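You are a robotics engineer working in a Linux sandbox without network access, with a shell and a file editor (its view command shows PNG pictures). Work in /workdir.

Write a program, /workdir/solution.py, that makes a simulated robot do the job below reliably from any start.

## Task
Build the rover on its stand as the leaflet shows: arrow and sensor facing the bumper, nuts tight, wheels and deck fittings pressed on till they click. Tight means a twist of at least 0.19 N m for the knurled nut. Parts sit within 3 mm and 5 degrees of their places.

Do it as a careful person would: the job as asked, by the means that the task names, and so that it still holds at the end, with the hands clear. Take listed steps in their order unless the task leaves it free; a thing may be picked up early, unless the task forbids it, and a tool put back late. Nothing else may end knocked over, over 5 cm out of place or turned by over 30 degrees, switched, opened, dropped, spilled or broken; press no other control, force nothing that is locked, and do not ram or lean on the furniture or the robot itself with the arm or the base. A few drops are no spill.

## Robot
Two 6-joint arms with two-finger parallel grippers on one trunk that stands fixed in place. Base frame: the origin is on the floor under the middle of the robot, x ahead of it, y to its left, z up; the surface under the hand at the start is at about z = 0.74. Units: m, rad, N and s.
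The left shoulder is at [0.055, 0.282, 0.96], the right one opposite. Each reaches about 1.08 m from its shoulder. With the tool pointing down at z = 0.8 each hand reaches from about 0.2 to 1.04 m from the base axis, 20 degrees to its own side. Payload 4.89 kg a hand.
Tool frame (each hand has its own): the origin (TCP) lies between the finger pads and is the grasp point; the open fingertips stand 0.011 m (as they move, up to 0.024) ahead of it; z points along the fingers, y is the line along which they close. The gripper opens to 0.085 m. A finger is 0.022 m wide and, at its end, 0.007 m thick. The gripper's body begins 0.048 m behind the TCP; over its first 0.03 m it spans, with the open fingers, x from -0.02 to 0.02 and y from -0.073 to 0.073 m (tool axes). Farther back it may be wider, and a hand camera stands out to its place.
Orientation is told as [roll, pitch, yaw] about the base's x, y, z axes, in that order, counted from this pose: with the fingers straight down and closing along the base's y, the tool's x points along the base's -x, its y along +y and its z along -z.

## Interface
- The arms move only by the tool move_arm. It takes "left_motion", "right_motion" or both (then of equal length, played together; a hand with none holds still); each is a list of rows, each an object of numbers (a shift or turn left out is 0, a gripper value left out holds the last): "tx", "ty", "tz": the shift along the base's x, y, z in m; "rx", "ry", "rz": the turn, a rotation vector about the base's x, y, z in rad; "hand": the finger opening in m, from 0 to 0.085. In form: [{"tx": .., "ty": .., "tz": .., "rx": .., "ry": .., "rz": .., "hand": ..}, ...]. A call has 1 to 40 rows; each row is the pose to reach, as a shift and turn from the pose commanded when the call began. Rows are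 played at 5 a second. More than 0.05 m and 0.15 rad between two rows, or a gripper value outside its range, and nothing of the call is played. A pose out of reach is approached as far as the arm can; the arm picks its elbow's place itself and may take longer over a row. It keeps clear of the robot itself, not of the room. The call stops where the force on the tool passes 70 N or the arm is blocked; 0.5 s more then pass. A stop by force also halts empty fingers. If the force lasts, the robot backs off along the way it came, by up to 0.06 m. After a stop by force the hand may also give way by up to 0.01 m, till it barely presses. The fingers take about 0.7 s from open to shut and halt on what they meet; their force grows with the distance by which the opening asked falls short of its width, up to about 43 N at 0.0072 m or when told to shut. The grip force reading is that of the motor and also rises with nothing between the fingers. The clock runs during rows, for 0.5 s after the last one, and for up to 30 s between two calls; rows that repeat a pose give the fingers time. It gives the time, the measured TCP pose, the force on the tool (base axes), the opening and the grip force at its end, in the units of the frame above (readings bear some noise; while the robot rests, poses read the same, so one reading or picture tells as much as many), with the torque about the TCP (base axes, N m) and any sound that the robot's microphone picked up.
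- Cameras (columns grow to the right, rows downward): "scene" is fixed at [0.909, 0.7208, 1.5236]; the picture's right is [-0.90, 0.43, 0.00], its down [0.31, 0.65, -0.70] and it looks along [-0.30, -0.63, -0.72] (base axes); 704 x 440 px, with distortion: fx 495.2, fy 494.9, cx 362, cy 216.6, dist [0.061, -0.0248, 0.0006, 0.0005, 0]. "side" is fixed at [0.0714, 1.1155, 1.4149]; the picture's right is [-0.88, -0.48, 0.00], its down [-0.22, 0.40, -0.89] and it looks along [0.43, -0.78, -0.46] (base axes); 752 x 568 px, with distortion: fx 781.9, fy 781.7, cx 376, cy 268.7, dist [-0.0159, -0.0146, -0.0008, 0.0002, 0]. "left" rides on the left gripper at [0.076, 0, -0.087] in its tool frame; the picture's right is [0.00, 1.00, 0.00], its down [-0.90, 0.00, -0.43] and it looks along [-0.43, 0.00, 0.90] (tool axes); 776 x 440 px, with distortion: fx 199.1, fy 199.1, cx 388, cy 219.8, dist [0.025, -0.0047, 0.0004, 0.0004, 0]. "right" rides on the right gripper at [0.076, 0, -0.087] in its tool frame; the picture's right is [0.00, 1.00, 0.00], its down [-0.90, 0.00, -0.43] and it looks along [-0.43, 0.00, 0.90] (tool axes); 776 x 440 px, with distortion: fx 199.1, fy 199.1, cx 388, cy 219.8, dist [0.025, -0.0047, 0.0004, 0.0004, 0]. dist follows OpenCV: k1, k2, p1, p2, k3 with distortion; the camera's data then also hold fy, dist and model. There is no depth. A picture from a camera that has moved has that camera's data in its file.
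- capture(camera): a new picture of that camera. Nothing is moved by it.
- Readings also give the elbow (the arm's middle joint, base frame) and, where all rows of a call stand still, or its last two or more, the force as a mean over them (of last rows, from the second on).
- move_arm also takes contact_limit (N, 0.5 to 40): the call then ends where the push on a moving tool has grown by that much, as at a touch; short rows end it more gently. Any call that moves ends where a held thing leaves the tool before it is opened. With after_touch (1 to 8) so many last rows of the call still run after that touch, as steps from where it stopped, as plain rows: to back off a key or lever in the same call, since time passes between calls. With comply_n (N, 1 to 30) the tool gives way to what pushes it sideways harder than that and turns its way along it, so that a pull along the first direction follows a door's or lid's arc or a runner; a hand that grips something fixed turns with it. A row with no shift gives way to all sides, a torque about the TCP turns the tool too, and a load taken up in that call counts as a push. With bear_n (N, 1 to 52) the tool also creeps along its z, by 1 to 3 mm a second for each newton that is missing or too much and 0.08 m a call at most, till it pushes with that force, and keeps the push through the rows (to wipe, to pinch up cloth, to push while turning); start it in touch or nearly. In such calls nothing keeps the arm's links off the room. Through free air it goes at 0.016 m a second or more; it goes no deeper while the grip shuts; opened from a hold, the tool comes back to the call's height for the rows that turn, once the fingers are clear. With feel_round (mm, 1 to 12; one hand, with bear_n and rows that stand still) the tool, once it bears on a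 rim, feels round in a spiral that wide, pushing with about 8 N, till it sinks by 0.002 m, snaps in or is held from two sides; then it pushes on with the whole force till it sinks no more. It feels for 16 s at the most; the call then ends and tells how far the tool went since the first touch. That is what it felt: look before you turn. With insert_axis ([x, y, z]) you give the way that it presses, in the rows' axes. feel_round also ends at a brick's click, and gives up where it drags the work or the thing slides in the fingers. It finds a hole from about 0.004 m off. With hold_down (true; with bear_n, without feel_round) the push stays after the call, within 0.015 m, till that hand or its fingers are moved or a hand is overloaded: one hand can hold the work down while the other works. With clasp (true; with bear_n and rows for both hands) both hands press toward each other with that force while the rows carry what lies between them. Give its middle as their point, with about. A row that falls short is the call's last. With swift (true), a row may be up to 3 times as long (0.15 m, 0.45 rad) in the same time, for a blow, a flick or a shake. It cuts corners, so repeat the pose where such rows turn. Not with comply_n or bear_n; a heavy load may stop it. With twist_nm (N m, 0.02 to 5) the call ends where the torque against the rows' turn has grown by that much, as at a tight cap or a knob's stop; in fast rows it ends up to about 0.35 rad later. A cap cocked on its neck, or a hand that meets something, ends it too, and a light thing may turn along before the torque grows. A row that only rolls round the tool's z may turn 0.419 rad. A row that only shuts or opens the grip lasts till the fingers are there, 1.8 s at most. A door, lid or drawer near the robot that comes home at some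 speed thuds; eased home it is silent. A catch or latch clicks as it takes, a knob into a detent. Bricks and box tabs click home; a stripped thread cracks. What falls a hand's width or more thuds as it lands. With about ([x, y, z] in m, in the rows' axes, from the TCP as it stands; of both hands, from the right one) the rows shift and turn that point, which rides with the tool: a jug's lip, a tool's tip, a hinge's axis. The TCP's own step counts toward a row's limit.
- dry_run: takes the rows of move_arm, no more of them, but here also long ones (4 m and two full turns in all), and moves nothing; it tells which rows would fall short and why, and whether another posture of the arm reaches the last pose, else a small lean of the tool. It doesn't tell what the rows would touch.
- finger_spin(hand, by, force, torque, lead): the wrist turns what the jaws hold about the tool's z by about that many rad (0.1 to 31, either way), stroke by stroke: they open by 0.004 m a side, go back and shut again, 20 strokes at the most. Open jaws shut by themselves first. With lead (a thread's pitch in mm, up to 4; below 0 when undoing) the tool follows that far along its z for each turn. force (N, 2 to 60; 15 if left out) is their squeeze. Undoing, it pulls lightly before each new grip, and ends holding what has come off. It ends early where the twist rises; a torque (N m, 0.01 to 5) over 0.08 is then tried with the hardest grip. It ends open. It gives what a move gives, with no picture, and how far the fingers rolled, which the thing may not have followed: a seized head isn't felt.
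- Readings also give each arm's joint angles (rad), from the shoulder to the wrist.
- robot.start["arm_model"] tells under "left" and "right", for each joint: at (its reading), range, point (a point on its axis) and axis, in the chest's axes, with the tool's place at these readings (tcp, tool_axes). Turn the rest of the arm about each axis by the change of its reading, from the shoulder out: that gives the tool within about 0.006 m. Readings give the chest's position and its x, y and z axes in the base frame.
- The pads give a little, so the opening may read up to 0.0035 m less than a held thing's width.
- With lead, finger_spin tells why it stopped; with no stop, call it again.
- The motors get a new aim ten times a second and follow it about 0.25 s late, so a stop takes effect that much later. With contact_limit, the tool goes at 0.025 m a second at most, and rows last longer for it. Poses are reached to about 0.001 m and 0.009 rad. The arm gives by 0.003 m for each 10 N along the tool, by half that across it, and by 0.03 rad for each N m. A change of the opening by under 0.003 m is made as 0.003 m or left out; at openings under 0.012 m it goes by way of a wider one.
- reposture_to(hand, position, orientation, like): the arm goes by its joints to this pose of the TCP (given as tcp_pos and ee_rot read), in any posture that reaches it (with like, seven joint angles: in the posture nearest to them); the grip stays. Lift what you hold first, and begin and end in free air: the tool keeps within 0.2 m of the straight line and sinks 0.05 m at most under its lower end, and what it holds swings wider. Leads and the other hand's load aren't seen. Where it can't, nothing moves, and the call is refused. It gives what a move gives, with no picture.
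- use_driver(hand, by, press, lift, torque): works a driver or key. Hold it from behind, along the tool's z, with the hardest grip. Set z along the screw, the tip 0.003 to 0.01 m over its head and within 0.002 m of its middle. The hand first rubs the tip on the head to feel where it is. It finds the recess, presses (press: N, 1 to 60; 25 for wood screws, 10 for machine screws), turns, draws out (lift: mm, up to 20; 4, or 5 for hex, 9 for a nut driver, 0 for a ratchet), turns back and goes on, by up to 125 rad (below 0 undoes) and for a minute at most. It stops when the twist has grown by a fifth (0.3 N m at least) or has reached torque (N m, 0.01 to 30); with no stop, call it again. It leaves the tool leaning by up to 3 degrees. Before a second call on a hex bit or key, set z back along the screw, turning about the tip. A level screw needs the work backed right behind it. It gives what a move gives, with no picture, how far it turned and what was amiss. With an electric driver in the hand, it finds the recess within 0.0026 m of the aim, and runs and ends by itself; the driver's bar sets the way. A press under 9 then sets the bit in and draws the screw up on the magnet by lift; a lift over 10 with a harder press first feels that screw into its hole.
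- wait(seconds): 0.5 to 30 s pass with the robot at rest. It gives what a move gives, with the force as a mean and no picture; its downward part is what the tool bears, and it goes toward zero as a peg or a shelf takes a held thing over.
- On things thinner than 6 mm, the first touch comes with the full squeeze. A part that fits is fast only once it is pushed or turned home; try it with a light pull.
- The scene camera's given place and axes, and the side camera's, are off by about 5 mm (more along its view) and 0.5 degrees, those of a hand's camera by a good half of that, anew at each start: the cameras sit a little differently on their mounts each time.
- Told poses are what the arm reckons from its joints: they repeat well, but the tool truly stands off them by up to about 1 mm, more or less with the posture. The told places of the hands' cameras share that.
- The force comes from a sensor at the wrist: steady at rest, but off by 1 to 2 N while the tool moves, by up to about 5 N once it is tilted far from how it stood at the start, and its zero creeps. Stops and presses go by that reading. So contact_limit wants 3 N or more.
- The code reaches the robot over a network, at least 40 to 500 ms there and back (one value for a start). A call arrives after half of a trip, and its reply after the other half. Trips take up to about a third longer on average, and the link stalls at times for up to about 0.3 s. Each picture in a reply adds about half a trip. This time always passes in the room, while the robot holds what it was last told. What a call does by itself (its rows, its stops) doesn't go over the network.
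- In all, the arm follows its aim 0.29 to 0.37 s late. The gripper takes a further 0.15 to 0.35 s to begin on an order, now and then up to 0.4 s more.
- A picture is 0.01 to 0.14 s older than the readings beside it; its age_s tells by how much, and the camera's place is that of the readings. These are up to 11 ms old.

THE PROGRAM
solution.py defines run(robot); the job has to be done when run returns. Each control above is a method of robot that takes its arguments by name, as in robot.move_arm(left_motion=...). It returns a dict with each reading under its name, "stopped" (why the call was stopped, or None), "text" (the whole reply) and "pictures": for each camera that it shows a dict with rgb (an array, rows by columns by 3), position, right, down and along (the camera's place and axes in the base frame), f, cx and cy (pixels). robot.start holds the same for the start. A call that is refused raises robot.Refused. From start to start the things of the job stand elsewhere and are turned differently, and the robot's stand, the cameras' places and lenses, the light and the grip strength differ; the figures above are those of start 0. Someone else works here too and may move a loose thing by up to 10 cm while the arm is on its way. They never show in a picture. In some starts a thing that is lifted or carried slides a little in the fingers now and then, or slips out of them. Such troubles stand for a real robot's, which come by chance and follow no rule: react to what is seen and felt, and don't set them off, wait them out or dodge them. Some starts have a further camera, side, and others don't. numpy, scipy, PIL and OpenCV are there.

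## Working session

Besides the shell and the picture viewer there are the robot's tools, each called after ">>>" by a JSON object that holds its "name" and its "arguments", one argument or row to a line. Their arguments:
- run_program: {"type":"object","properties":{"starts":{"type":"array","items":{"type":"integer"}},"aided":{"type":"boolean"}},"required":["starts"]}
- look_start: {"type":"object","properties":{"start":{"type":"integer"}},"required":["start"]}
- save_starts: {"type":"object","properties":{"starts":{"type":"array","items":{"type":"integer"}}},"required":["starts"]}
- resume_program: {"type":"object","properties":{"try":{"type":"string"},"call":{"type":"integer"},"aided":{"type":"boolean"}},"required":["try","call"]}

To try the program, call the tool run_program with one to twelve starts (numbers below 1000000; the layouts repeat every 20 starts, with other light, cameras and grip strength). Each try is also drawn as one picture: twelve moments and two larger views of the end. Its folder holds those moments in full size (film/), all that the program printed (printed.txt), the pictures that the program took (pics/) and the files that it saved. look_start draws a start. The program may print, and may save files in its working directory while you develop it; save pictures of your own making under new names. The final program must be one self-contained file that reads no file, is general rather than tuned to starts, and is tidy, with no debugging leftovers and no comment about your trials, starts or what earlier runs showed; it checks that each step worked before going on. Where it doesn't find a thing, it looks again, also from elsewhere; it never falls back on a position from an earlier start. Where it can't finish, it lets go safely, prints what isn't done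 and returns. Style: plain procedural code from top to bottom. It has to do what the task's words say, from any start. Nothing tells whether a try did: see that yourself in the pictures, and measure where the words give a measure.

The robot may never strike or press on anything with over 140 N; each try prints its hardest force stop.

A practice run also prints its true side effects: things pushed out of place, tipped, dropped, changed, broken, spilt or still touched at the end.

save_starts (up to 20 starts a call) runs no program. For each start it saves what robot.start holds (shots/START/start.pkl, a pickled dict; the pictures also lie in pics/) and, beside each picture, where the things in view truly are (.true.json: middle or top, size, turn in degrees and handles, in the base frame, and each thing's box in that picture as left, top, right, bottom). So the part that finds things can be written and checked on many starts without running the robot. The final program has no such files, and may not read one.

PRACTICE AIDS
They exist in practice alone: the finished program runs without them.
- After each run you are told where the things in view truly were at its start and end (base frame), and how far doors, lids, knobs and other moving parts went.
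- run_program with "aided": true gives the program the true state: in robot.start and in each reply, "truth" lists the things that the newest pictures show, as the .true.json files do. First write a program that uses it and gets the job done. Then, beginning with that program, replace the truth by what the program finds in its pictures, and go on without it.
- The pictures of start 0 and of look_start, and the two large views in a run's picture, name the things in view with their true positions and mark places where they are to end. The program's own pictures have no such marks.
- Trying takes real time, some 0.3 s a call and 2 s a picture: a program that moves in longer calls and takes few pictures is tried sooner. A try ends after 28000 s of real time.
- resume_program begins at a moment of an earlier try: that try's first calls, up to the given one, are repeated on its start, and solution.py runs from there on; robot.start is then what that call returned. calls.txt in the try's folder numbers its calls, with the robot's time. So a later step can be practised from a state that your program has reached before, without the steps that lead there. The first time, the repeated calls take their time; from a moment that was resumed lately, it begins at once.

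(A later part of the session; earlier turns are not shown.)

```bash
cd /workdir; cat src/i_grasp.py src/j_handle.py
```

```text
# ---------------------------------------------------------------- choosing a grasp

# Where a part may be pinched: the middle of the place, its half sizes (mm) and the axis along which the fingers close.
PINCHES = {
    "motor": [((0, -10.6, 0), (12.65, 10, 12), 0)],
    "battery": [((0, 0, 0), (8, 34.5, 11), 1), ((0, 0, 0), (15.4, 8, 11), 0)],
    "deck": [((0, 0, -4), (8, 28.1, 4), 1)],
    "nut": [((0, 0, 2.8), (12.4, 0, 4.7), 0)],
    "wheel": [((0, 0, 0), (27.85, 8, 0), 0)],
    "board": [((0, 0, 5.8), (18.1, 8, 5.8), 0), ((0, 0, 5.8), (8, 24.5, 5.8), 1)],
    "sensor": [((1.4, 0, 53.6), (7, 22.5, 11), 1), ((0, 0, 28), (7.75, 7.75, 11), 1), ((0, 0, 28), (7.75, 7.75, 11), 0)],
    "antenna": [((0, 0, 16), (6.3, 0, 8), 0)],
    "beacon": [((0, 0, 14), (9.05, 0, 8.5), 0), ((0, 0, 10.3), (2, 2, 17.5), 2)],
}
REST_SIDES = {"nut": [Z, X], "sensor": [X, -X], "beacon": [X], "antenna": [X]}
GRASPS = {}
MOST_LEAN = 1.1
SPREAD = 8 * MM
HOVER = 0.03
BACK_OFF = pose((0, 0, -0.04))


def grasps_of(kind):
    """The grasps that hold a part well: the tool's poses in the part's frame, the widths and the costs."""
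    if kind not in GRASPS:
        points, grasps = thinned(SHAPES[kind]["skin"], 3 * MM), []
        for middle, half, axis in PINCHES[kind]:
            middle, half, closing = np.array(middle) * MM, np.array(half) * MM, np.eye(3)[axis]
            width, options = 2 * half[axis], []
            patch = middle + np.array(list(product(np.linspace(-1, 1, 7), repeat=3))) * half * (1 - closing)
            for turn in range(24):
                approach = Rotation.from_rotvec(closing * turn * np.pi / 12).apply(np.roll(closing, 1))
                centred = pose(middle, np.c_[np.cross(closing, approach), closing, approach])
                for bite, aside in product((1.5, 3, 4.5, 6.5, 9, 12), (-8, -5, -2.5, 0, 2.5, 5, 8)):
                    tool = shifted(centred, centred[:3, :3] @ (aside * MM, 0, bite * MM - fingertip(width)))
                    across, _, ahead = apply(inverse(tool), patch).T
                    inset = np.minimum(11 * MM - np.abs(across), fingertip(width) - ahead)
                    hold = np.sqrt(np.clip(inset / (8 * MM), 0, 1)).mean()
                    swept = np.vstack([apply(inverse(tool), points) + Z * back for back in (-3 * MM, 0.01, 0.025)])
                    if hold > 0.35 and depths(gripper_shape(width + 4 * MM), swept).min() > 0:
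                        options.append((tool, hold - 0.01 * abs(aside)))
            best = max(hold for _, hold in options)
            grasps += [(tool @ pose(turn=Z * spin), width, 1 - hold / best) for tool, hold in options for spin in (0, np.pi)]
        GRASPS[kind] = [np.array(column) for column in zip(*grasps)]
    return GRASPS[kind]


def spaced_twins(kind, at):
    """At most 24 of a part's twin poses, beginning with the one whose x axis lies most level."""
    options = twins(kind, at)
    return np.roll(options, -np.argmin(np.abs(options[:, 2, 0])), 0)[::len(options) // 24 or 1]


def crowding(job, room):
    """The cost of having only so much room round the hand."""
    return np.where(room < job["least room"], np.inf, 0.6 * np.maximum(1 - room / (4.5 * MM), 0) ** 2)


def stance_cost(job, hand, things, tool, width, reached):
    """What speaks against holding a part with the tool in this pose; reached keeps what is known of the arm's reach."""
    room = 1.0
    for opening, back in ((width + SPREAD, 0), (width, 0), (width + SPREAD, 0.012), (width + SPREAD, 0.03)):
        room = min(room, clearance(things, [tool @ pose((0, 0, -back))], opening)[0])
        if np.isinf(crowding(job, room)):
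            return np.inf
    key = tuple(np.round(tool[:3].ravel() * 50))
    if key not in reached:
        parked = joints_at(job, OTHER[hand], parking_pose(job, OTHER[hand]))
        reached[key] = all(can_reach(job, hand, stop, parked) for stop in (shifted(tool, Z * HOVER), tool @ BACK_OFF, tool))
    return crowding(job, room) if reached[key] else np.inf


def rate_stances(job, hand, things, kind, places):
    """The tool's poses for all grasps on a part in all twins of these (pose, cost) places, and the least each can cost."""
    tools, widths, _ = grasps_of(kind)
    poses = np.vstack([spaced_twins(kind, at) for at, _ in places])
    stances = poses @ tools[:, None]
    lean = np.arccos(np.clip(-stances[..., 2, 2], -1, 1))
    spin = np.arctan2(-stances[..., 1, 0], -stances[..., 0, 0]) + 0.1 * HANDS[hand]
    posture = np.where(lean < MOST_LEAN, 0.5 * lean ** 2 + 0.03 * np.abs(spin), np.inf)
    posture += np.repeat([cost for _, cost in places], len(poses) // len(places))
    grasp, twin = np.nonzero(np.isfinite(posture))
    room, opening = np.zeros(lean.shape), widths[grasp] + SPREAD
    tips = [np.c_[np.full(len(grasp), across), side * (opening / 2 + out), fingertip(opening), np.ones(len(grasp))]
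            for across, side, out in product((-11 * MM, 11 * MM), (-1, 1), (0, 7 * MM))]
    room[grasp, twin] = np.min([gaps(things, np.einsum("nij,nj->ni", stances[grasp, twin, :3], tip), 5 * MM) for tip in tips], 0)
    return {"poses": poses, "stances": stances, "posture": posture, "costs": posture + crowding(job, room),
            "checked": np.zeros(lean.shape, bool)}


def plan_grasp(job, hand, part, places, to_seat=False):
    """The best way for a hand to take a part so that it can be put into one of the (pose, cost) places, or None."""
    tools, widths, costs = grasps_of(part["kind"])
    costs = costs + job["random"].random(len(costs)) * job["setbacks"] * 0.05
    if to_seat and part["kind"] == "nut":
        costs[(tools[:, 2, 2] > -0.999) | (np.linalg.norm(tools[:, :2, 3], axis=1) > MM)] = np.inf
    things, reached = without(job["things"], part), {}
    ends = [rate_stances(job, hand, things, part["kind"], end) for end in ([(part["pose"], 0)], places)]
    totals = costs + sum(end["costs"].min(1) for end in ends)
    while np.isfinite(totals.min()):
        best = totals.argmin()
        chosen = [(end, (best, end["costs"][best].argmin())) for end in ends]
        unchecked = [(end, at) for end, at in chosen if not end["checked"][at]]
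        if not unchecked:
            start, goal = (end["poses"][at[1]] for end, at in chosen)
            return {"hand": hand, "part": part, "grasp": tools[best], "width": widths[best], "start": start, "goal": goal,
                    "to seat": to_seat, "cost": totals[best]}
        end, at = unchecked[0]
        end["checked"][at] = True
        end["costs"][at] = end["posture"][at] + stance_cost(job, hand, things, end["stances"][at], widths[best], reached)
        totals[best] = costs[best] + sum(end["costs"][best].min() for end in ends)
    return None


def plan_mounting(job, part, seat):
    """A way straight to the seat, with the nearer hand if it can."""
    near = hand_for(job, centre_of(part))
    hands = (near, OTHER[near]) if abs((centre_of(part) - centre_of(job["chassis"]))[1]) < 0.15 else (near,)
    return next(filter(None, (plan_grasp(job, hand, part, [(seat, 0)], to_seat=True) for hand in hands)), None)


def rest_poses(job, hand, part, up):
    """Poses in which a part lies on the free strip of bench in front of the rover, with a given side up."""
    kind, middle = part["kind"], centre_of(job["chassis"])
    known = [centre_of(thing) for thing in [job["chassis"]] + without(loose_parts(job), part)]
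    spot = max((middle + (-0.18, HANDS[hand] * out, 0) for out in (0.07, -0.04, 0.18, 0.29)),
               key=lambda spot: min(0.105, *(length((spot - other)[:2]) for other in known)))
    axis, count = SYMMETRY.get(kind, (Z, 1))
    yaws = np.arange(0, 2 * np.pi / (count if abs(axis @ up) else 1), np.pi / 4)
    return [shifted(set_on_table(kind, resting(kind, spot, up, yaw)), Z * 2 * MM) for yaw in yaws]


def plan_resting(job, part, seat=None):
    """A way to lay a part down in the open; where a seat is given, so that it can go on to there in the fewest moves."""
    hand, lifted = hand_for(job, centre_of(part)), dict(job, things=without(job["things"], part))
    rests = [at for up in REST_SIDES.get(part["kind"], [Z]) for at in rest_poses(job, hand, part, up)]
    any_rest = plan_grasp(job, hand, part, [(at, 0) for at in rests])
    if not any_rest or seat is None:
        return any_rest
    onward = (plan_mounting(lifted, dict(part, pose=at), seat) for at in rests)
    for _ in range(3):
        places = [(at, plan["cost"]) for at, plan in zip(rests, onward) if plan]
        if places and (plan := plan_grasp(job, hand, part, places)):
            return plan
        onward = (places and plan_grasp(lifted, hand, dict(part, pose=at), places) for at in rests)
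    return None


def plan_clearing(job, part):
    """A way to take away a neighbour that keeps the hand from a part."""
    near = sorted(without(loose_parts(job), part), key=lambda other: length(centre_of(other) - centre_of(part)))[:4]
    for ignored in [[other] for other in near] + [near]:
        if ignored and plan_resting(dict(job, things=without(job["things"], *ignored)), part):
            return next(filter(None, (plan_resting(job, other) for other in ignored)), None)
    return None


def plan_move(job, part, seat):
    """The next move toward a seat. Only where there is none may the fingers graze what lies about."""
    for job["least room"] in (0.8 * MM, -0.4 * MM, -1.6 * MM):
        plan = plan_mounting(job, part, seat) or plan_resting(job, part, seat) or plan_clearing(job, part)
        if plan:
            return plan
    return None


# ---------------------------------------------------------------- handling parts

GIVE = 0.3 * MM  # of the arm, for each newton


def grips(job, hand, width):
    return abs(read_opening(job, hand) - width) < 3.5 * MM


def let_go(job, hand, width):
    """Open the fingers a little and draw the hand back along them."""
    arm = job[hand]
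    set_fingers(job, hand, width + SPREAD)
    if arm["held"]:
        job["things"].append(arm["held"])
        arm["held"]["pose"], arm["held"] = read_tool(job, hand) @ arm["grip"], None
    slide(job, hand, arm["aim"] @ BACK_OFF, 0.008)
    correct_aim(job, hand)


def still_holds(job, hand):
    """Whether the part is still between the fingers. One that has slipped out is looked for."""
    arm = job[hand]
    if arm["held"] and not grips(job, hand, arm["width"]):
        kind, arm["held"] = arm["held"]["kind"], None
        print(f"The {kind} has slipped out of the {hand} hand.")
        let_go(job, hand, max(arm["width"], read_opening(job, hand)))
        search(job, kind, arm["aim"][:3, 3])
    return arm["held"] is not None


def approach(job, hand, goal, way, distance):
    """Feel along a way to a goal pose of the tool. Returns how far short of it the tool stays."""
    if slide(job, hand, shifted(goal, -way * distance), 4 * MM, contact_limit=8):
        slide(job, hand, goal, 1.2 * MM, contact_limit=5)
    return (goal[:3, 3] - read_tool(job, hand)[:3, 3]) @ way


def pick(job, plan, views):
    """Take a part as planned and lift it. Returns whether it is in the hand."""
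    hand, part, width = plan["hand"], plan["part"], plan["width"]
    arm, part["pose"] = job[hand], nearest_twin(part["kind"], part["pose"], plan["start"])
    change = step_between(plan["start"], part["pose"])
    if length(change[:3]) > 4 * MM or length(change[3:]) > 0.1:
        return False
    if not travel(job, hand, part["pose"] @ plan["grasp"] @ BACK_OFF, width + SPREAD):
        return False
    view = take_view(job, hand)
    if seems_gone(job, part, [view]):
        return False
    refit(job, part, views + [view], thorough=False)
    goal = part["pose"] @ plan["grasp"]
    move(job, hand, goal @ BACK_OFF)
    if approach(job, hand, goal, goal[:3, 2], 6 * MM) < 2.5 * MM:
        set_fingers(job, hand, 0)
        if grips(job, hand, width) and slide(job, hand, shifted(arm["aim"], Z * 0.012), 2.5 * MM, contact_limit=9):
            job["things"] = without(job["things"], part)
            arm.update(held=part, grip=inverse(plan["grasp"]), width=width)
            move(job, hand, shifted(arm["aim"], Z * 0.025))
            return still_holds(job, hand)
        if read_opening(job, hand) < 2 * MM:
            job["things"] = without(job["things"], part)
            let_go(job, hand, width)
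            search(job, part["kind"], centre_of(part))
            return False
    let_go(job, hand, max(width, read_opening(job, hand)))
    return False


def lay_down(job, hand, goal):
    """Set the held part down in a pose on the bench and let go of it."""
    arm = job[hand]
    tool = goal @ inverse(arm["grip"])
    if travel(job, hand, shifted(tool, Z * HOVER)):
        approach(job, hand, shifted(tool, -Z * 6 * MM), -Z, 0.016)
    if still_holds(job, hand):
        let_go(job, hand, arm["width"])


def put_aside(job, hand):
    """Lay the held part on the free strip of bench, as well as the grasp allows."""
    arm = job[hand]
    kind, options = arm["held"]["kind"], []
    for up in REST_SIDES.get(kind, [Z]) + ANY_SIDE:
        for at in np.vstack([spaced_twins(kind, rest) for rest in rest_poses(job, hand, arm["held"], up)]):
            tool = at @ inverse(arm["grip"])
            if angle(tool[:3, 2], -Z) < MOST_LEAN:
                options.append((at, tool))
        options.sort(key=lambda option: length(step_between(arm["aim"], option[1])))
        goal = next((at for at, tool in options if stance_cost(job, hand, job["things"], tool, arm["width"], {}) < 1), None)
        if goal is not None:
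            return lay_down(job, hand, goal)
    spot = centre_of(dict(arm["held"], pose=rest_poses(job, hand, arm["held"], Z)[0]))
    return lay_down(job, hand, shifted(upright(spot) @ arm["grip"], Z * 0.01))


def line_up(job, hand, carrier):
    """With a part held by the rover, measure both anew, the other hand's camera giving a second direction.

    carrier is the part that is to take the held one, if that is not the chassis.
    """
    arm, helper = job[hand], OTHER[hand]
    held, tool = arm["held"], arm["aim"]
    held["pose"] = tool @ arm["grip"]
    views = look_round(job, helper, held, 1, FROM_THE_SIDE, [centre_of(held) - apply(tool, CAMERA_MOUNT[:3, 3])])
    views = [take_view(job, hand)] + views
    park(job, helper)
    tool, grippers = tool_pose(job, views[0]), [own_gripper(job, view) for view in views]
    held["pose"], for_now = tool @ arm["grip"], {**job, helper: dict(job[helper])}
    if not follow_rover(for_now, views, grippers + [held], helper):
        find_rover(job, helper)
        return False
    if carrier:
        fit_edges(for_now, [carrier], [firmness([0.5 * MM] * 3 + [0.01] * 3)], views,
                  without(job["things"], carrier) + grippers + [held], (2, 1.5))
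    others, axes = job["things"] + grippers, tool[:3, :3]
    patches = patches_round(for_now, held, views, others)
    slid = climb(job, held["shape"], held["pose"][None], patches, np.array([3 * MM, 0, 4 * MM, 0, 0.15, 0]), (1,) * 8, axes)
    fits = [refined(for_now, dict(held, pose=at), views, others, patches, (2 * MM, 0.4 * MM, 2 * MM, 0.01, 0.06, 0.01), axes)
            for at in (held["pose"], slid[0])]
    fit = fits[1] if fits[1]["match"] > fits[0]["match"] + 0.05 else fits[0]
    arm["grip"] = inverse(tool) @ fit["pose"]
    return fit["match"] > 0.3


def push(job, shifts):
    """Shift one hand or both in a single step. Returns the forces on them."""
    motions = {}
    for hand, shift in shifts.items():
        goal = shifted(job[hand]["aim"], shift)
        motions[hand + "_motion"], job[hand]["aim"] = rows_for(job[hand]["aim"], [goal, goal]), goal
    call(job, "move_arm", **motions)
    return {hand: read_force(job, hand) - job[hand]["idle force"] for hand in shifts}


def ease_in(job, hand, goal, way, force):
    """Push on toward a goal pose with up to so much force, giving way sideways. Returns how far short the tool stays."""
    felt, shorts = push(job, {hand: np.zeros(3)})[hand], []
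    while True:
        shorts.append((goal[:3, 3] - read_tool(job, hand)[:3, 3]) @ way)
        if shorts[-1] < 0.7 * MM or len(shorts) > 5 and shorts[-5] - shorts[-1] < 0.8 * MM:
            break
        load = -felt @ way
        ahead = np.clip((force - load) * GIVE * 0.6, -MM, MM)
        felt = push(job, {hand: way * ahead + (felt + way * load) * GIVE * 0.6})[hand]
    push(job, {hand: felt * GIVE * 0.6})
    return shorts[-1]


def press_home(job, ways):
    """Press the part in each of these hands along its way until it clicks. Returns whether all are fast.

    Sideways forces are eased off on the way. Where a click was not heard, a light pull tells.
    """
    clicks, forces = job["clicks"] + len(ways), push(job, {hand: np.zeros(3) for hand in ways})
    for _ in range(25):
        loads = {hand: -forces[hand] @ way for hand, way in ways.items()}
        if job["clicks"] >= clicks or max(loads.values()) > 42 or not all(grips(job, hand, job[hand]["width"]) for hand in ways):
            break
        mean = np.mean(list(loads.values()))
        forces = push(job, {hand: way * 1.3 * MM + (forces[hand] + way * mean) * GIVE / 3 for hand, way in ways.items()})
    for _ in range(2):
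        forces = push(job, {hand: forces[hand] * GIVE * 0.7 for hand in ways})
    if job["clicks"] >= clicks:
        return True
    forces = push(job, {hand: -way * 2.5 * MM for hand, way in ways.items()})
    push(job, {hand: way * 2.5 * MM for hand, way in ways.items()})
    return all(forces[hand] @ way > 3.5 for hand, way in ways.items())


def tighten(job, hand):
    """Spin the held nut down its stud. Returns whether the twist rose to the torque that makes it tight."""
    arm, is_tight = job[hand], False
    for _ in range(7):
        reason = call(job, "finger_spin", hand=hand, by=31, force=15, torque=0.26, lead=1.0)["stopped"]
        if reason:
            is_tight = "torque" in reason
            break
    arm["aim"] = read_tool(job, hand)
    return is_tight
```

```bash
cd /workdir; cat src/z_run.py dev/debug.py dev/x_fittings.py
```

```text
# ---------------------------------------------------------------- the leaflet's steps

# For each kind of part (mm): how far short of its seat it is left by the hand that brings it, and how far short it
# may stay once it has found its way in.
INSERTIONS = {"motor": (0, 3), "battery": (0, 2.5), "deck": (0, 3), "nut": (7, 8), "wheel": (3, 6),
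              "board": (3, 4), "sensor": (3, 4), "antenna": (3, 4), "beacon": (3, 4)}
FITTINGS = {"board": (2, 0), "sensor": (-40, 0), "antenna": (44, 17), "beacon": (44, -15)}


def leaflet_steps():
    """Each step's part, its seat in the chassis's frame, and the step whose part carries it."""
    def step(name, kind, at, side=1, carrier=None):
        return {"name": name, "kind": kind, "seat": pose(np.array(at) * MM, Z * np.pi * (side < 0)), "carrier": carrier,
                "part": None}

    ends = {"front": -1, "rear": 1}
    corners = [(f"{end} {hand}", ends[end] * 53.5, HANDS[hand]) for end in ends for hand in HANDS]
    motors = [step(name + " motor", "motor", (x, side * 52.4, 13.3), side) for name, x, side in corners]
    deck = step("deck", "deck", (0, 0, 35))
    return [*motors, step("battery", "battery", (0, 0, 12.4)), deck,
            *(step(end + " nut", "nut", (ends[end] * 78, 0, 42.5)) for end in ends),
            *(step(name + " wheel", "wheel", (x, side * 68.7, 13.3), side, motor) for (name, x, side), motor in zip(corners, motors)),
            *(step(kind, kind, (x, y, 35), carrier=deck) for kind, (x, y) in FITTINGS.items())]


def seat_of(job, step):
    carrier = step["carrier"]
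    return (carrier["part"]["pose"] @ inverse(carrier["seat"]) if carrier else job["chassis"]["pose"]) @ step["seat"]


def is_seated(job, step, part, slack=0.0):
    seat = seat_of(job, step)
    error = step_between(seat, nearest_twin(step["kind"], part["pose"], seat))
    return length(error[:3]) < 2.5 * MM + slack and length(error[3:]) < 0.08


def seat_stance(job, hand, step, goal):
    """The tool's pose with the held part in its seat, and the way in which the part goes in."""
    seat = nearest_twin(step["kind"], seat_of(job, step), goal)
    return seat @ inverse(job[hand]["grip"]), -seat_of(job, step)[:3, 1 if step["kind"] == "wheel" else 2]


def insert(job, hand, step, goal):
    """Carry the held part to its seat and bring it in; goal is the twin of the seat that the grasp was made for."""
    arm, kind = job[hand], step["kind"]
    left_short, entered = np.array(INSERTIONS[kind]) * MM
    for attempt in range(4):
        if not still_holds(job, hand):
            break
        tool, way = seat_stance(job, hand, step, goal)
        if not (travel(job, hand, shifted(tool, -way * HOVER)) and line_up(job, hand, step["carrier"] and step["carrier"]["part"])):
            continue
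        tool, way = seat_stance(job, hand, step, goal)
        off_axis = length(arm["grip"][:2, 3]) > 1.5 * MM or arm["grip"][2, 2] > -0.998
        if clearance(job["things"], [tool], arm["width"])[0] < -MM or kind == "nut" and off_axis:
            break
        move(job, hand, shifted(tool, -way * HOVER))
        arm["idle force"] = read_force(job, hand)
        beyond = -left_short if kind == "wheel" else 1.5 * MM
        short = approach(job, hand, shifted(tool, way * beyond), way, 0.022) - beyond
        if left_short + 1.5 * MM < short < 0.02:
            short = ease_in(job, hand, shifted(tool, -way * left_short), way, 5 if kind == "wheel" else 8) + left_short
        if entered < short < 0.02 and attempt and kind != "wheel" and grips(job, hand, arm["width"]):
            call(job, "move_arm", **{hand + "_motion": [{}, {}]}, bear_n=8, feel_round=3, insert_axis=way.tolist())
            arm["aim"] = read_tool(job, hand)
            short = (tool[:3, 3] - arm["aim"][:3, 3]) @ way
        if short < entered and grips(job, hand, arm["width"]) and (kind not in FITTINGS or press_home(job, {hand: way})):
            return True
        slide(job, hand, shifted(arm["aim"], -way * (HOVER - short)), 3 * MM, contact_limit=8)
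    return False


def install(job, step, plan):
    """Put the held part in its seat, make it fast and look whether it sits right."""
    hand, part, kind = plan["hand"], plan["part"], step["kind"]
    if insert(job, hand, step, plan["goal"]):
        is_fast = kind != "nut" or tighten(job, hand)
        let_go(job, hand, plan["width"])
        views = look_round(job, hand, part, 3)
        follow_rover(job, views)
        if refit(job, part, views) and is_fast and is_seated(job, step, part, 5 * MM * (kind == "wheel")):
            part["pose"], step["part"] = nearest_twin(kind, part["pose"], seat_of(job, step)), part
    elif still_holds(job, hand):
        put_aside(job, hand)


def mount(job, step):
    """One move that brings a step's part from wherever it lies to its seat, or nearer to it."""
    seat = seat_of(job, step)
    part = locate(job, step["kind"], seat)
    views = part and examine(job, hand_for(job, centre_of(part)), part)
    plan = views and plan_move(job, part, seat)
    if plan and (plan["part"] is not part or plan["hand"] != views[0]["hand"]):
        views = examine(job, plan["hand"], plan["part"])
    if plan and views and pick(job, plan, views):
        if plan["to seat"]:
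            install(job, step, plan)
        else:
            lay_down(job, plan["hand"], plan["goal"])


def press_wheels(job, steps):
    """Press two opposite wheels home at once, so that the pushes cancel and the stand stays put."""
    ways, width = {}, 2 * PINCHES["wheel"][0][1][0] * MM
    park(job, "right")
    for hand, step in zip(HANDS, steps):
        ways[hand] = -seat_of(job, step)[:3, 1]
        goal = upright(step["part"]["pose"][:3, 3] + Z * (fingertip(width) - 8 * MM), np.arctan2(ways[hand][1], ways[hand][0]))
        if travel(job, hand, goal @ BACK_OFF, width + SPREAD):
            job[hand].update({"width": width, "idle force": read_force(job, hand)})
            if approach(job, hand, goal, -Z, 6 * MM) < 2.5 * MM:
                set_fingers(job, hand, 0)
    is_home = all(grips(job, hand, width) for hand in HANDS) and press_home(job, ways)
    for hand in HANDS:
        set_fingers(job, hand, width + SPREAD)
    for hand in HANDS:
        let_go(job, hand, width)
        park(job, hand)
    for hand, step in zip(HANDS, steps):
        if is_home:
            step["part"]["pose"] = seat_of(job, step)
        views = look_round(job, hand, step["part"], 2)
        follow_rover(job, views)
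        is_home = refit(job, step["part"], views, thorough=False) and is_seated(job, step, step["part"]) and is_home
        park(job, hand)
    return is_home


def build(job):
    """Go through the steps in their order. Returns the names of those that are not done."""
    steps = job["steps"]
    for number, step in enumerate(steps):
        for job["setbacks"] in range(8):
            if not step["part"]:
                mount(job, step)
        is_done = step["part"] is not None
        if is_done and step["name"].endswith("right wheel") and not step.get("pressed"):
            is_done = step["pressed"] = any(press_wheels(job, steps[number - 1:number + 1]) for _ in range(3))
        if not is_done:
            return [step["name"] for step in steps[number:]]
    return []


def start_job(robot):
    job = {"robot": robot, "reply": robot.start, "random": np.random.default_rng(0), "clicks": 0, "setbacks": 0,
           "least room": 0.0, "things": [], "chassis": None, "steps": leaflet_steps()}
    for hand in HANDS:
        model = {key: np.array(value, float) for key, value in robot.start["arm_model"][hand].items()}
        job[hand] = {"model": dict(model, chest=np.array(robot.start["chest position"])), "aim": read_tool(job, hand),
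                     "mount": np.eye(4), "shift": np.zeros(3), "offsets": [], "balance": np.ones(3, np.float32), "held": None}
    return job


def run(robot):
    job = start_job(robot)
    undone = build(job) if survey(job) else ["everything, as the chassis was not found"]
    for hand in HANDS:
        if job[hand]["held"]:
            put_aside(job, hand)
        park(job, hand)
    print("Not done: " + ", ".join(undone) if undone else "The rover is built.")


# ---------------------------------------------------------------- development tracing
import pickle, time, sys, os, traceback
np.set_printoptions(suppress=True, linewidth=200, precision=1)
D = {"calls": 0, "views": [], "ims": [], "n": 0, "t0": time.time(), "job": None, "depth": 0, "cpu": {}}
LOG = open("trace.txt", "w")
def say(*a): print(f"[{D['calls']}|{D['job']['reply'].get('t',0):.0f}]" + " " * D["depth"], *a, flush=True, file=LOG)
def show(T): return f"{T[:3,3]*1000}{Rotation.from_matrix(T[:3,:3]).as_euler('xyz',degrees=True)}"
def mm(d): return f"{d[:3]*1000}{np.degrees(d[3:])}"
def tilt(T): return f"spin {np.degrees(np.arctan2(-T[1,0],-T[0,0])):.0f} lean {np.degrees(angle(T[:3,2],-Z)):.0f}"
def traced(name, before=None, after=None):
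    inner = globals()[name]
    def wrapper(*a, **k):
        memo = before(*a, **k) if before else None
        t = time.process_time(); r = inner(*a, **k); D["cpu"][name] = D["cpu"].get(name, 0) + time.process_time() - t
        if after: after(r, memo, *a, **k)
        return r
    globals()[name] = wrapper
def overlay(job, thing, v, others=(), size=240, text=""):
    C = camera_pose(job, v); U = project(v, apply(inverse(C) @ thing['pose'], thing['shape']['corners']))
    c = (U.min(0) + U.max(0)) / 2; s = size / (np.ptp(U, axis=0).max() + 24)
    M = np.array([[s, 0, size/2 - s*c[0]], [0, s, size/2 - s*c[1]]]); im = cv2.warpAffine(v['lens']['rgb'], M, (size, size), flags=cv2.INTER_CUBIC)
    im = (255 * (im / 255.) ** 0.8).astype(np.uint8); e = visible_edges(job, thing, v, list(others))
    if len(e['chosen']):
        t = edge_errors(job, thing, v, e, 1.5); u = project(v, apply(inverse(C), t['points']))
        for p, f, x in zip((u - c) * s + size / 2, t['found'], t['expected']):
            if np.abs(p).max() < 2000: cv2.circle(im, (int(p[0]*8), int(p[1]*8)), 7, (0,255,0) if f > 0.4 else (255,0,255) if x > 0 else (0,200,255), -1, cv2.LINE_AA, 3)
    im = np.ascontiguousarray(im[::-1, ::-1]); cv2.putText(im, f"{v.get('call')} {text}", (3, 13), 0, 0.42, (255, 255, 0), 1, cv2.LINE_AA); return im
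def flush_sheet(name):
    ims, D["ims"] = D["ims"], []
    if ims:
        ims += [np.zeros_like(ims[0])] * (-len(ims) % 6)
        cv2.imwrite(f"sheet_{name}.jpg", np.vstack([np.hstack(ims[i:i+6]) for i in range(0, len(ims), 6)])[:, :, ::-1], [1, 88])
def strip(x, memo):
    if id(x) in memo: return memo[id(x)]
    if isinstance(x, dict):
        out = memo[id(x)] = {}
        out.update({k: strip(v, memo) for k, v in x.items() if k not in ("robot", "shape", "pictures", "image", "rgb", "arm_model")}); return out
    return [strip(v, memo) for v in x] if isinstance(x, list) else x
def checkpoint(job, name): pickle.dump(strip(job, {}), open(f"state_{D['calls']:04d}_{name}.pkl", "wb"))
def restore(f):
    job = pickle.load(open(f, "rb"))
    for t in job["things"] + [job[h]["held"] for h in HANDS if job[h]["held"]]: t["shape"] = SHAPES[t["kind"]]; t["pose"] = nudged(t["pose"], np.zeros(6))
    return job
def a_call(r, _, job, control, **k):
    D["calls"] += 1
    extra = [l for l in r["text"].splitlines() if not l.startswith(("t:", "left_", "right_", "chest", "left joints", "right joints"))]
    if control != "capture" and (extra or r["stopped"]):
        h = k.get("hand") or ("left" if "left_motion" in k else "right")
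        say(control, h, {a: b for a, b in k.items() if "motion" not in a and a != "hand"}, "|", " ".join(extra).replace("the force on the tool changed by as much as was asked; the commanded pose now lies on the row's line, as far along as the tool got", "contact")[:330], "F", r[h + "_force"], "w", r[h + "_opening"])
def a_view(v, _, job, hand):
    v["call"] = D["calls"]; D["views"].append(strip(v, {}))
def a_refit(r, before, job, thing, views, thorough=True):
    if thorough or not r or length(step_between(before, thing["pose"])[:3]) > 1.5 * MM:
        say("refit" if thorough else "quick", thing["kind"], r, f"{D['last']:.2f}", show(thing["pose"]), "moved", step_between(before, thing["pose"])[:3] * 1000)
    if thorough: D["ims"] += [overlay(job, thing, v, without(job["things"], thing), text=f"{thing['kind']} {D['last']:.2f}") for v in views[:3]]
def a_plan(r, t, job, part, *a, **k):
    oth = r and without(job['things'], r['part'])
    say("plan", r and f"{r['hand']} {r['part']['kind']} {'seat' if r['to seat'] else 'REST'} least {job['least room']*1000:.1f} cost {r['cost']:.2f} w {r['width']*1000:.0f} pick {tilt(r['start'] @ r['grasp'])} room {clearance(oth,[r['start']@r['grasp']],r['width']+SPREAD)*1000} place {tilt(r['goal'] @ r['grasp'])} room {clearance(oth,[r['goal']@r['grasp']],r['width']+SPREAD)*1000} grip {inverse(r['grasp'])[:3,3]*1000}", f"{time.process_time()-t:.1f}s")
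def b_line(job, hand, *a): D["fits"] = []; return job[hand]["grip"]
def a_refined(r, _, job, thing, views, others, *a, **k):
    D["last"] = r["match"]; D["jobnow"] = job; D.setdefault("fits", []).append((r, views, others)); del D["fits"][:-2]
def a_best(r, *a, **k): D["last"] = r["match"]
def a_line(r, grip, job, hand, *a):
    say("line_up", r, "grip change", mm(step_between(grip, job[hand]["grip"])), [round(float(f[0]["match"]), 2) for f in D["fits"]], "w", read_opening(job, hand))
    if D["fits"]:
        fit, views, others = max(D["fits"], key=lambda f: f[0]["match"])
        job = D["jobnow"]
        D["ims"] += [overlay(job, fit, v, others, text=f"held {fit['match']:.2f}") for v in views]
        D["ims"] += [overlay(job, make_thing("rover", job["chassis"]["pose"]), views[-1], [fit] + others[-2:], text="rover")]
def a_edges(r, _, *a, **k): D["outline"] = r[0]
def a_follow(r, before, job, *a, **k):
    d = step_between(before, job["chassis"]["pose"])
    if not r or length(d[:3]) > 0.8 * MM or len(a) > 2: say("rover", r, f"{D['outline']:.2f}", mm(d), "helper" if len(a) > 2 else "", (job[a[2]]["mount"] - D["job"][a[2]]["mount"])[:3, 3] * 1000 if len(a) > 2 else "")
def a_approach(r, _, job, hand, goal, way, distance):
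    say("approach", hand, f"short {r*1000:.1f}", "off", mm(step_between(goal, read_tool(job, hand))), "F", read_force(job, hand))
def b_press(job, *a): D["pushes"] = []; D["from"] = {h: read_tool(job, h)[:3, 3] for h in HANDS}
def a_push(r, _, job, shifts): D["pushes"].append(" ".join(f"{(read_tool(job,h)[:3,3]-D['from'][h])*1000}{r[h]}" for h in shifts))
def a_press(r, *a): say("press/ease", r, *("\n          " + p for p in D["pushes"]))
def a_seated(r, _, job, step, part, *a):
    seat = seat_of(job, step); say("seated", step["name"], r, mm(step_between(seat, nearest_twin(step["kind"], part["pose"], seat))))
def b_mount(job, step):
    D["depth"] = 0; checkpoint(job, step["name"].replace(" ", "_")); say("==", step["name"], job["setbacks"], f"real {time.time()-D['t0']:.0f}s"); D["depth"] = 1; return D["calls"]
def a_mount(r, n, job, step): flush_sheet(f"{n:04d}_" + step["name"].replace(" ", "_")); pickle.dump(D["views"], open("views.pkl", "wb"))
def a_survey(r, _, job):
    for h in HANDS: say(h, "mount", mm(step_between(np.eye(4), job[h]["mount"])), "shift", job[h]["shift"] * 1000)
    say("survey", " ".join(f"{t['kind']}:{t.get('match',0):.2f}" for t in job["things"]), job["chassis"] and show(job["chassis"]["pose"]))
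    pickle.dump(D["views"], open("views.pkl", "wb"))
def a_travel(r, _, job, hand, goal, opening=None):
    if not r: say("travel failed", hand, show(goal), "at", show(read_tool(job, hand)))
traced("call", None, a_call); traced("take_view", None, a_view); traced("refit", lambda job, thing, *a, **k: thing["pose"], a_refit)
traced("plan_move", lambda *a, **k: time.process_time(), a_plan); traced("line_up", b_line, a_line); traced("refined", None, a_refined); traced("best_fit", None, a_best)
traced("fit_edges", None, a_edges); traced("follow_rover", lambda job, *a, **k: job["chassis"]["pose"], a_follow); traced("approach", None, a_approach)
traced("push", None, a_push); traced("press_home", b_press, a_press); traced("ease_in", b_press, a_press); traced("is_seated", None, a_seated); traced("mount", b_mount, a_mount)
traced("survey", None, a_survey); traced("travel", None, a_travel); traced("look_round"); traced("fit_camera"); traced("whole_rover")
traced("find", None, lambda r, _, job, kind, *a, **k: job["chassis"] and D["depth"] and say("find", kind, [(round(t["match"], 2), centre_of(t) * 1000) for t in r]))
traced("search", lambda job, kind, middle: say("search", kind, middle * 1000)); traced("put_aside", lambda job, hand: say("put_aside"))
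traced("pick", None, lambda r, _, job, plan, *a: say("pick", r, "w", read_opening(job, plan["hand"])))
traced("seems_gone", None, lambda r, _, job, thing, views: r and say("seems gone", thing["kind"]))
traced("press_wheels", lambda job, steps: (checkpoint(job, "press"), say("== press wheels")))
RESUME = None
_start_job, _survey, _run = start_job, survey, run
def start_job(robot):
    D["resumed"] = RESUME and robot.start.get("t", 1) > 0
    if D["resumed"]:
        job = restore(RESUME); job.update(robot=robot, reply=dict(job["reply"], **robot.start)); D["calls"] = int(os.path.basename(RESUME).split("_")[1])
    else: job = _start_job(robot)
    D["job"] = job; return job
def survey(job): return D["resumed"] or _survey(job)
def run(robot):
    try: _run(robot)
    except Exception: traceback.print_exc(file=LOG); print("CRASH", traceback.format_exc()[-500:])
    flush_sheet("end"); pickle.dump(D["views"], open("views.pkl", "wb")); checkpoint(D["job"], "end")
    say("cpu", {k: round(v) for k, v in D["cpu"].items() if v > 5}, f"total {time.process_time():.0f} real {time.time()-D['t0']:.0f}s")
_steps = leaflet_steps
def leaflet_steps(): return [s for s in _steps() if s["kind"] in ("deck", "board", "sensor", "antenna", "beacon")]
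_insert, _ease = insert, ease_in
def insert(job, hand, step, goal):
    if step["kind"] == "board" and not D.get("shot"):
        D["shot"] = True; arm = job[hand]; c = centre_of(job["chassis"]); helper = OTHER[hand]
        for spin in (0, np.pi / 2):
            travel(job, hand, upright((c[0] - 0.03, c[1], 0.95), spin)); surroundings(job, hand); p = centre_of(arm["held"])
            tool = upright((0, 0, 0), -np.pi / 2 * HANDS[helper], X * -1.05 * HANDS[helper])
            ray = tool[:3, :3] @ CAMERA_MOUNT[:3, 2]
            goal_ = shifted(tool, p - Z * 0.02 - unit(ray * (1, 1, 0)) * 0.17 - apply(tool, CAMERA_MOUNT[:3, 3]))
            if travel(job, helper, goal_, OPEN):
                v = take_view(job, helper); D["ims"].append(overlay(job, arm["held"], v)); cv2.imwrite(f"tabs_{spin:.0f}.png", v["lens"]["rgb"][:, :, ::-1]); pickle.dump((strip(v, {}), arm["held"]["pose"], camera_pose(job, v)), open(f"tabs_{spin:.0f}.pkl", "wb"))
            park(job, helper)
    return _insert(job, hand, step, goal)
def ease_in(job, hand, goal, way, force): return _ease(job, hand, goal, way, 22 if job[hand]["held"]["kind"] == "board" else force)
INSERTIONS["board"] = (3, 5.5)
```

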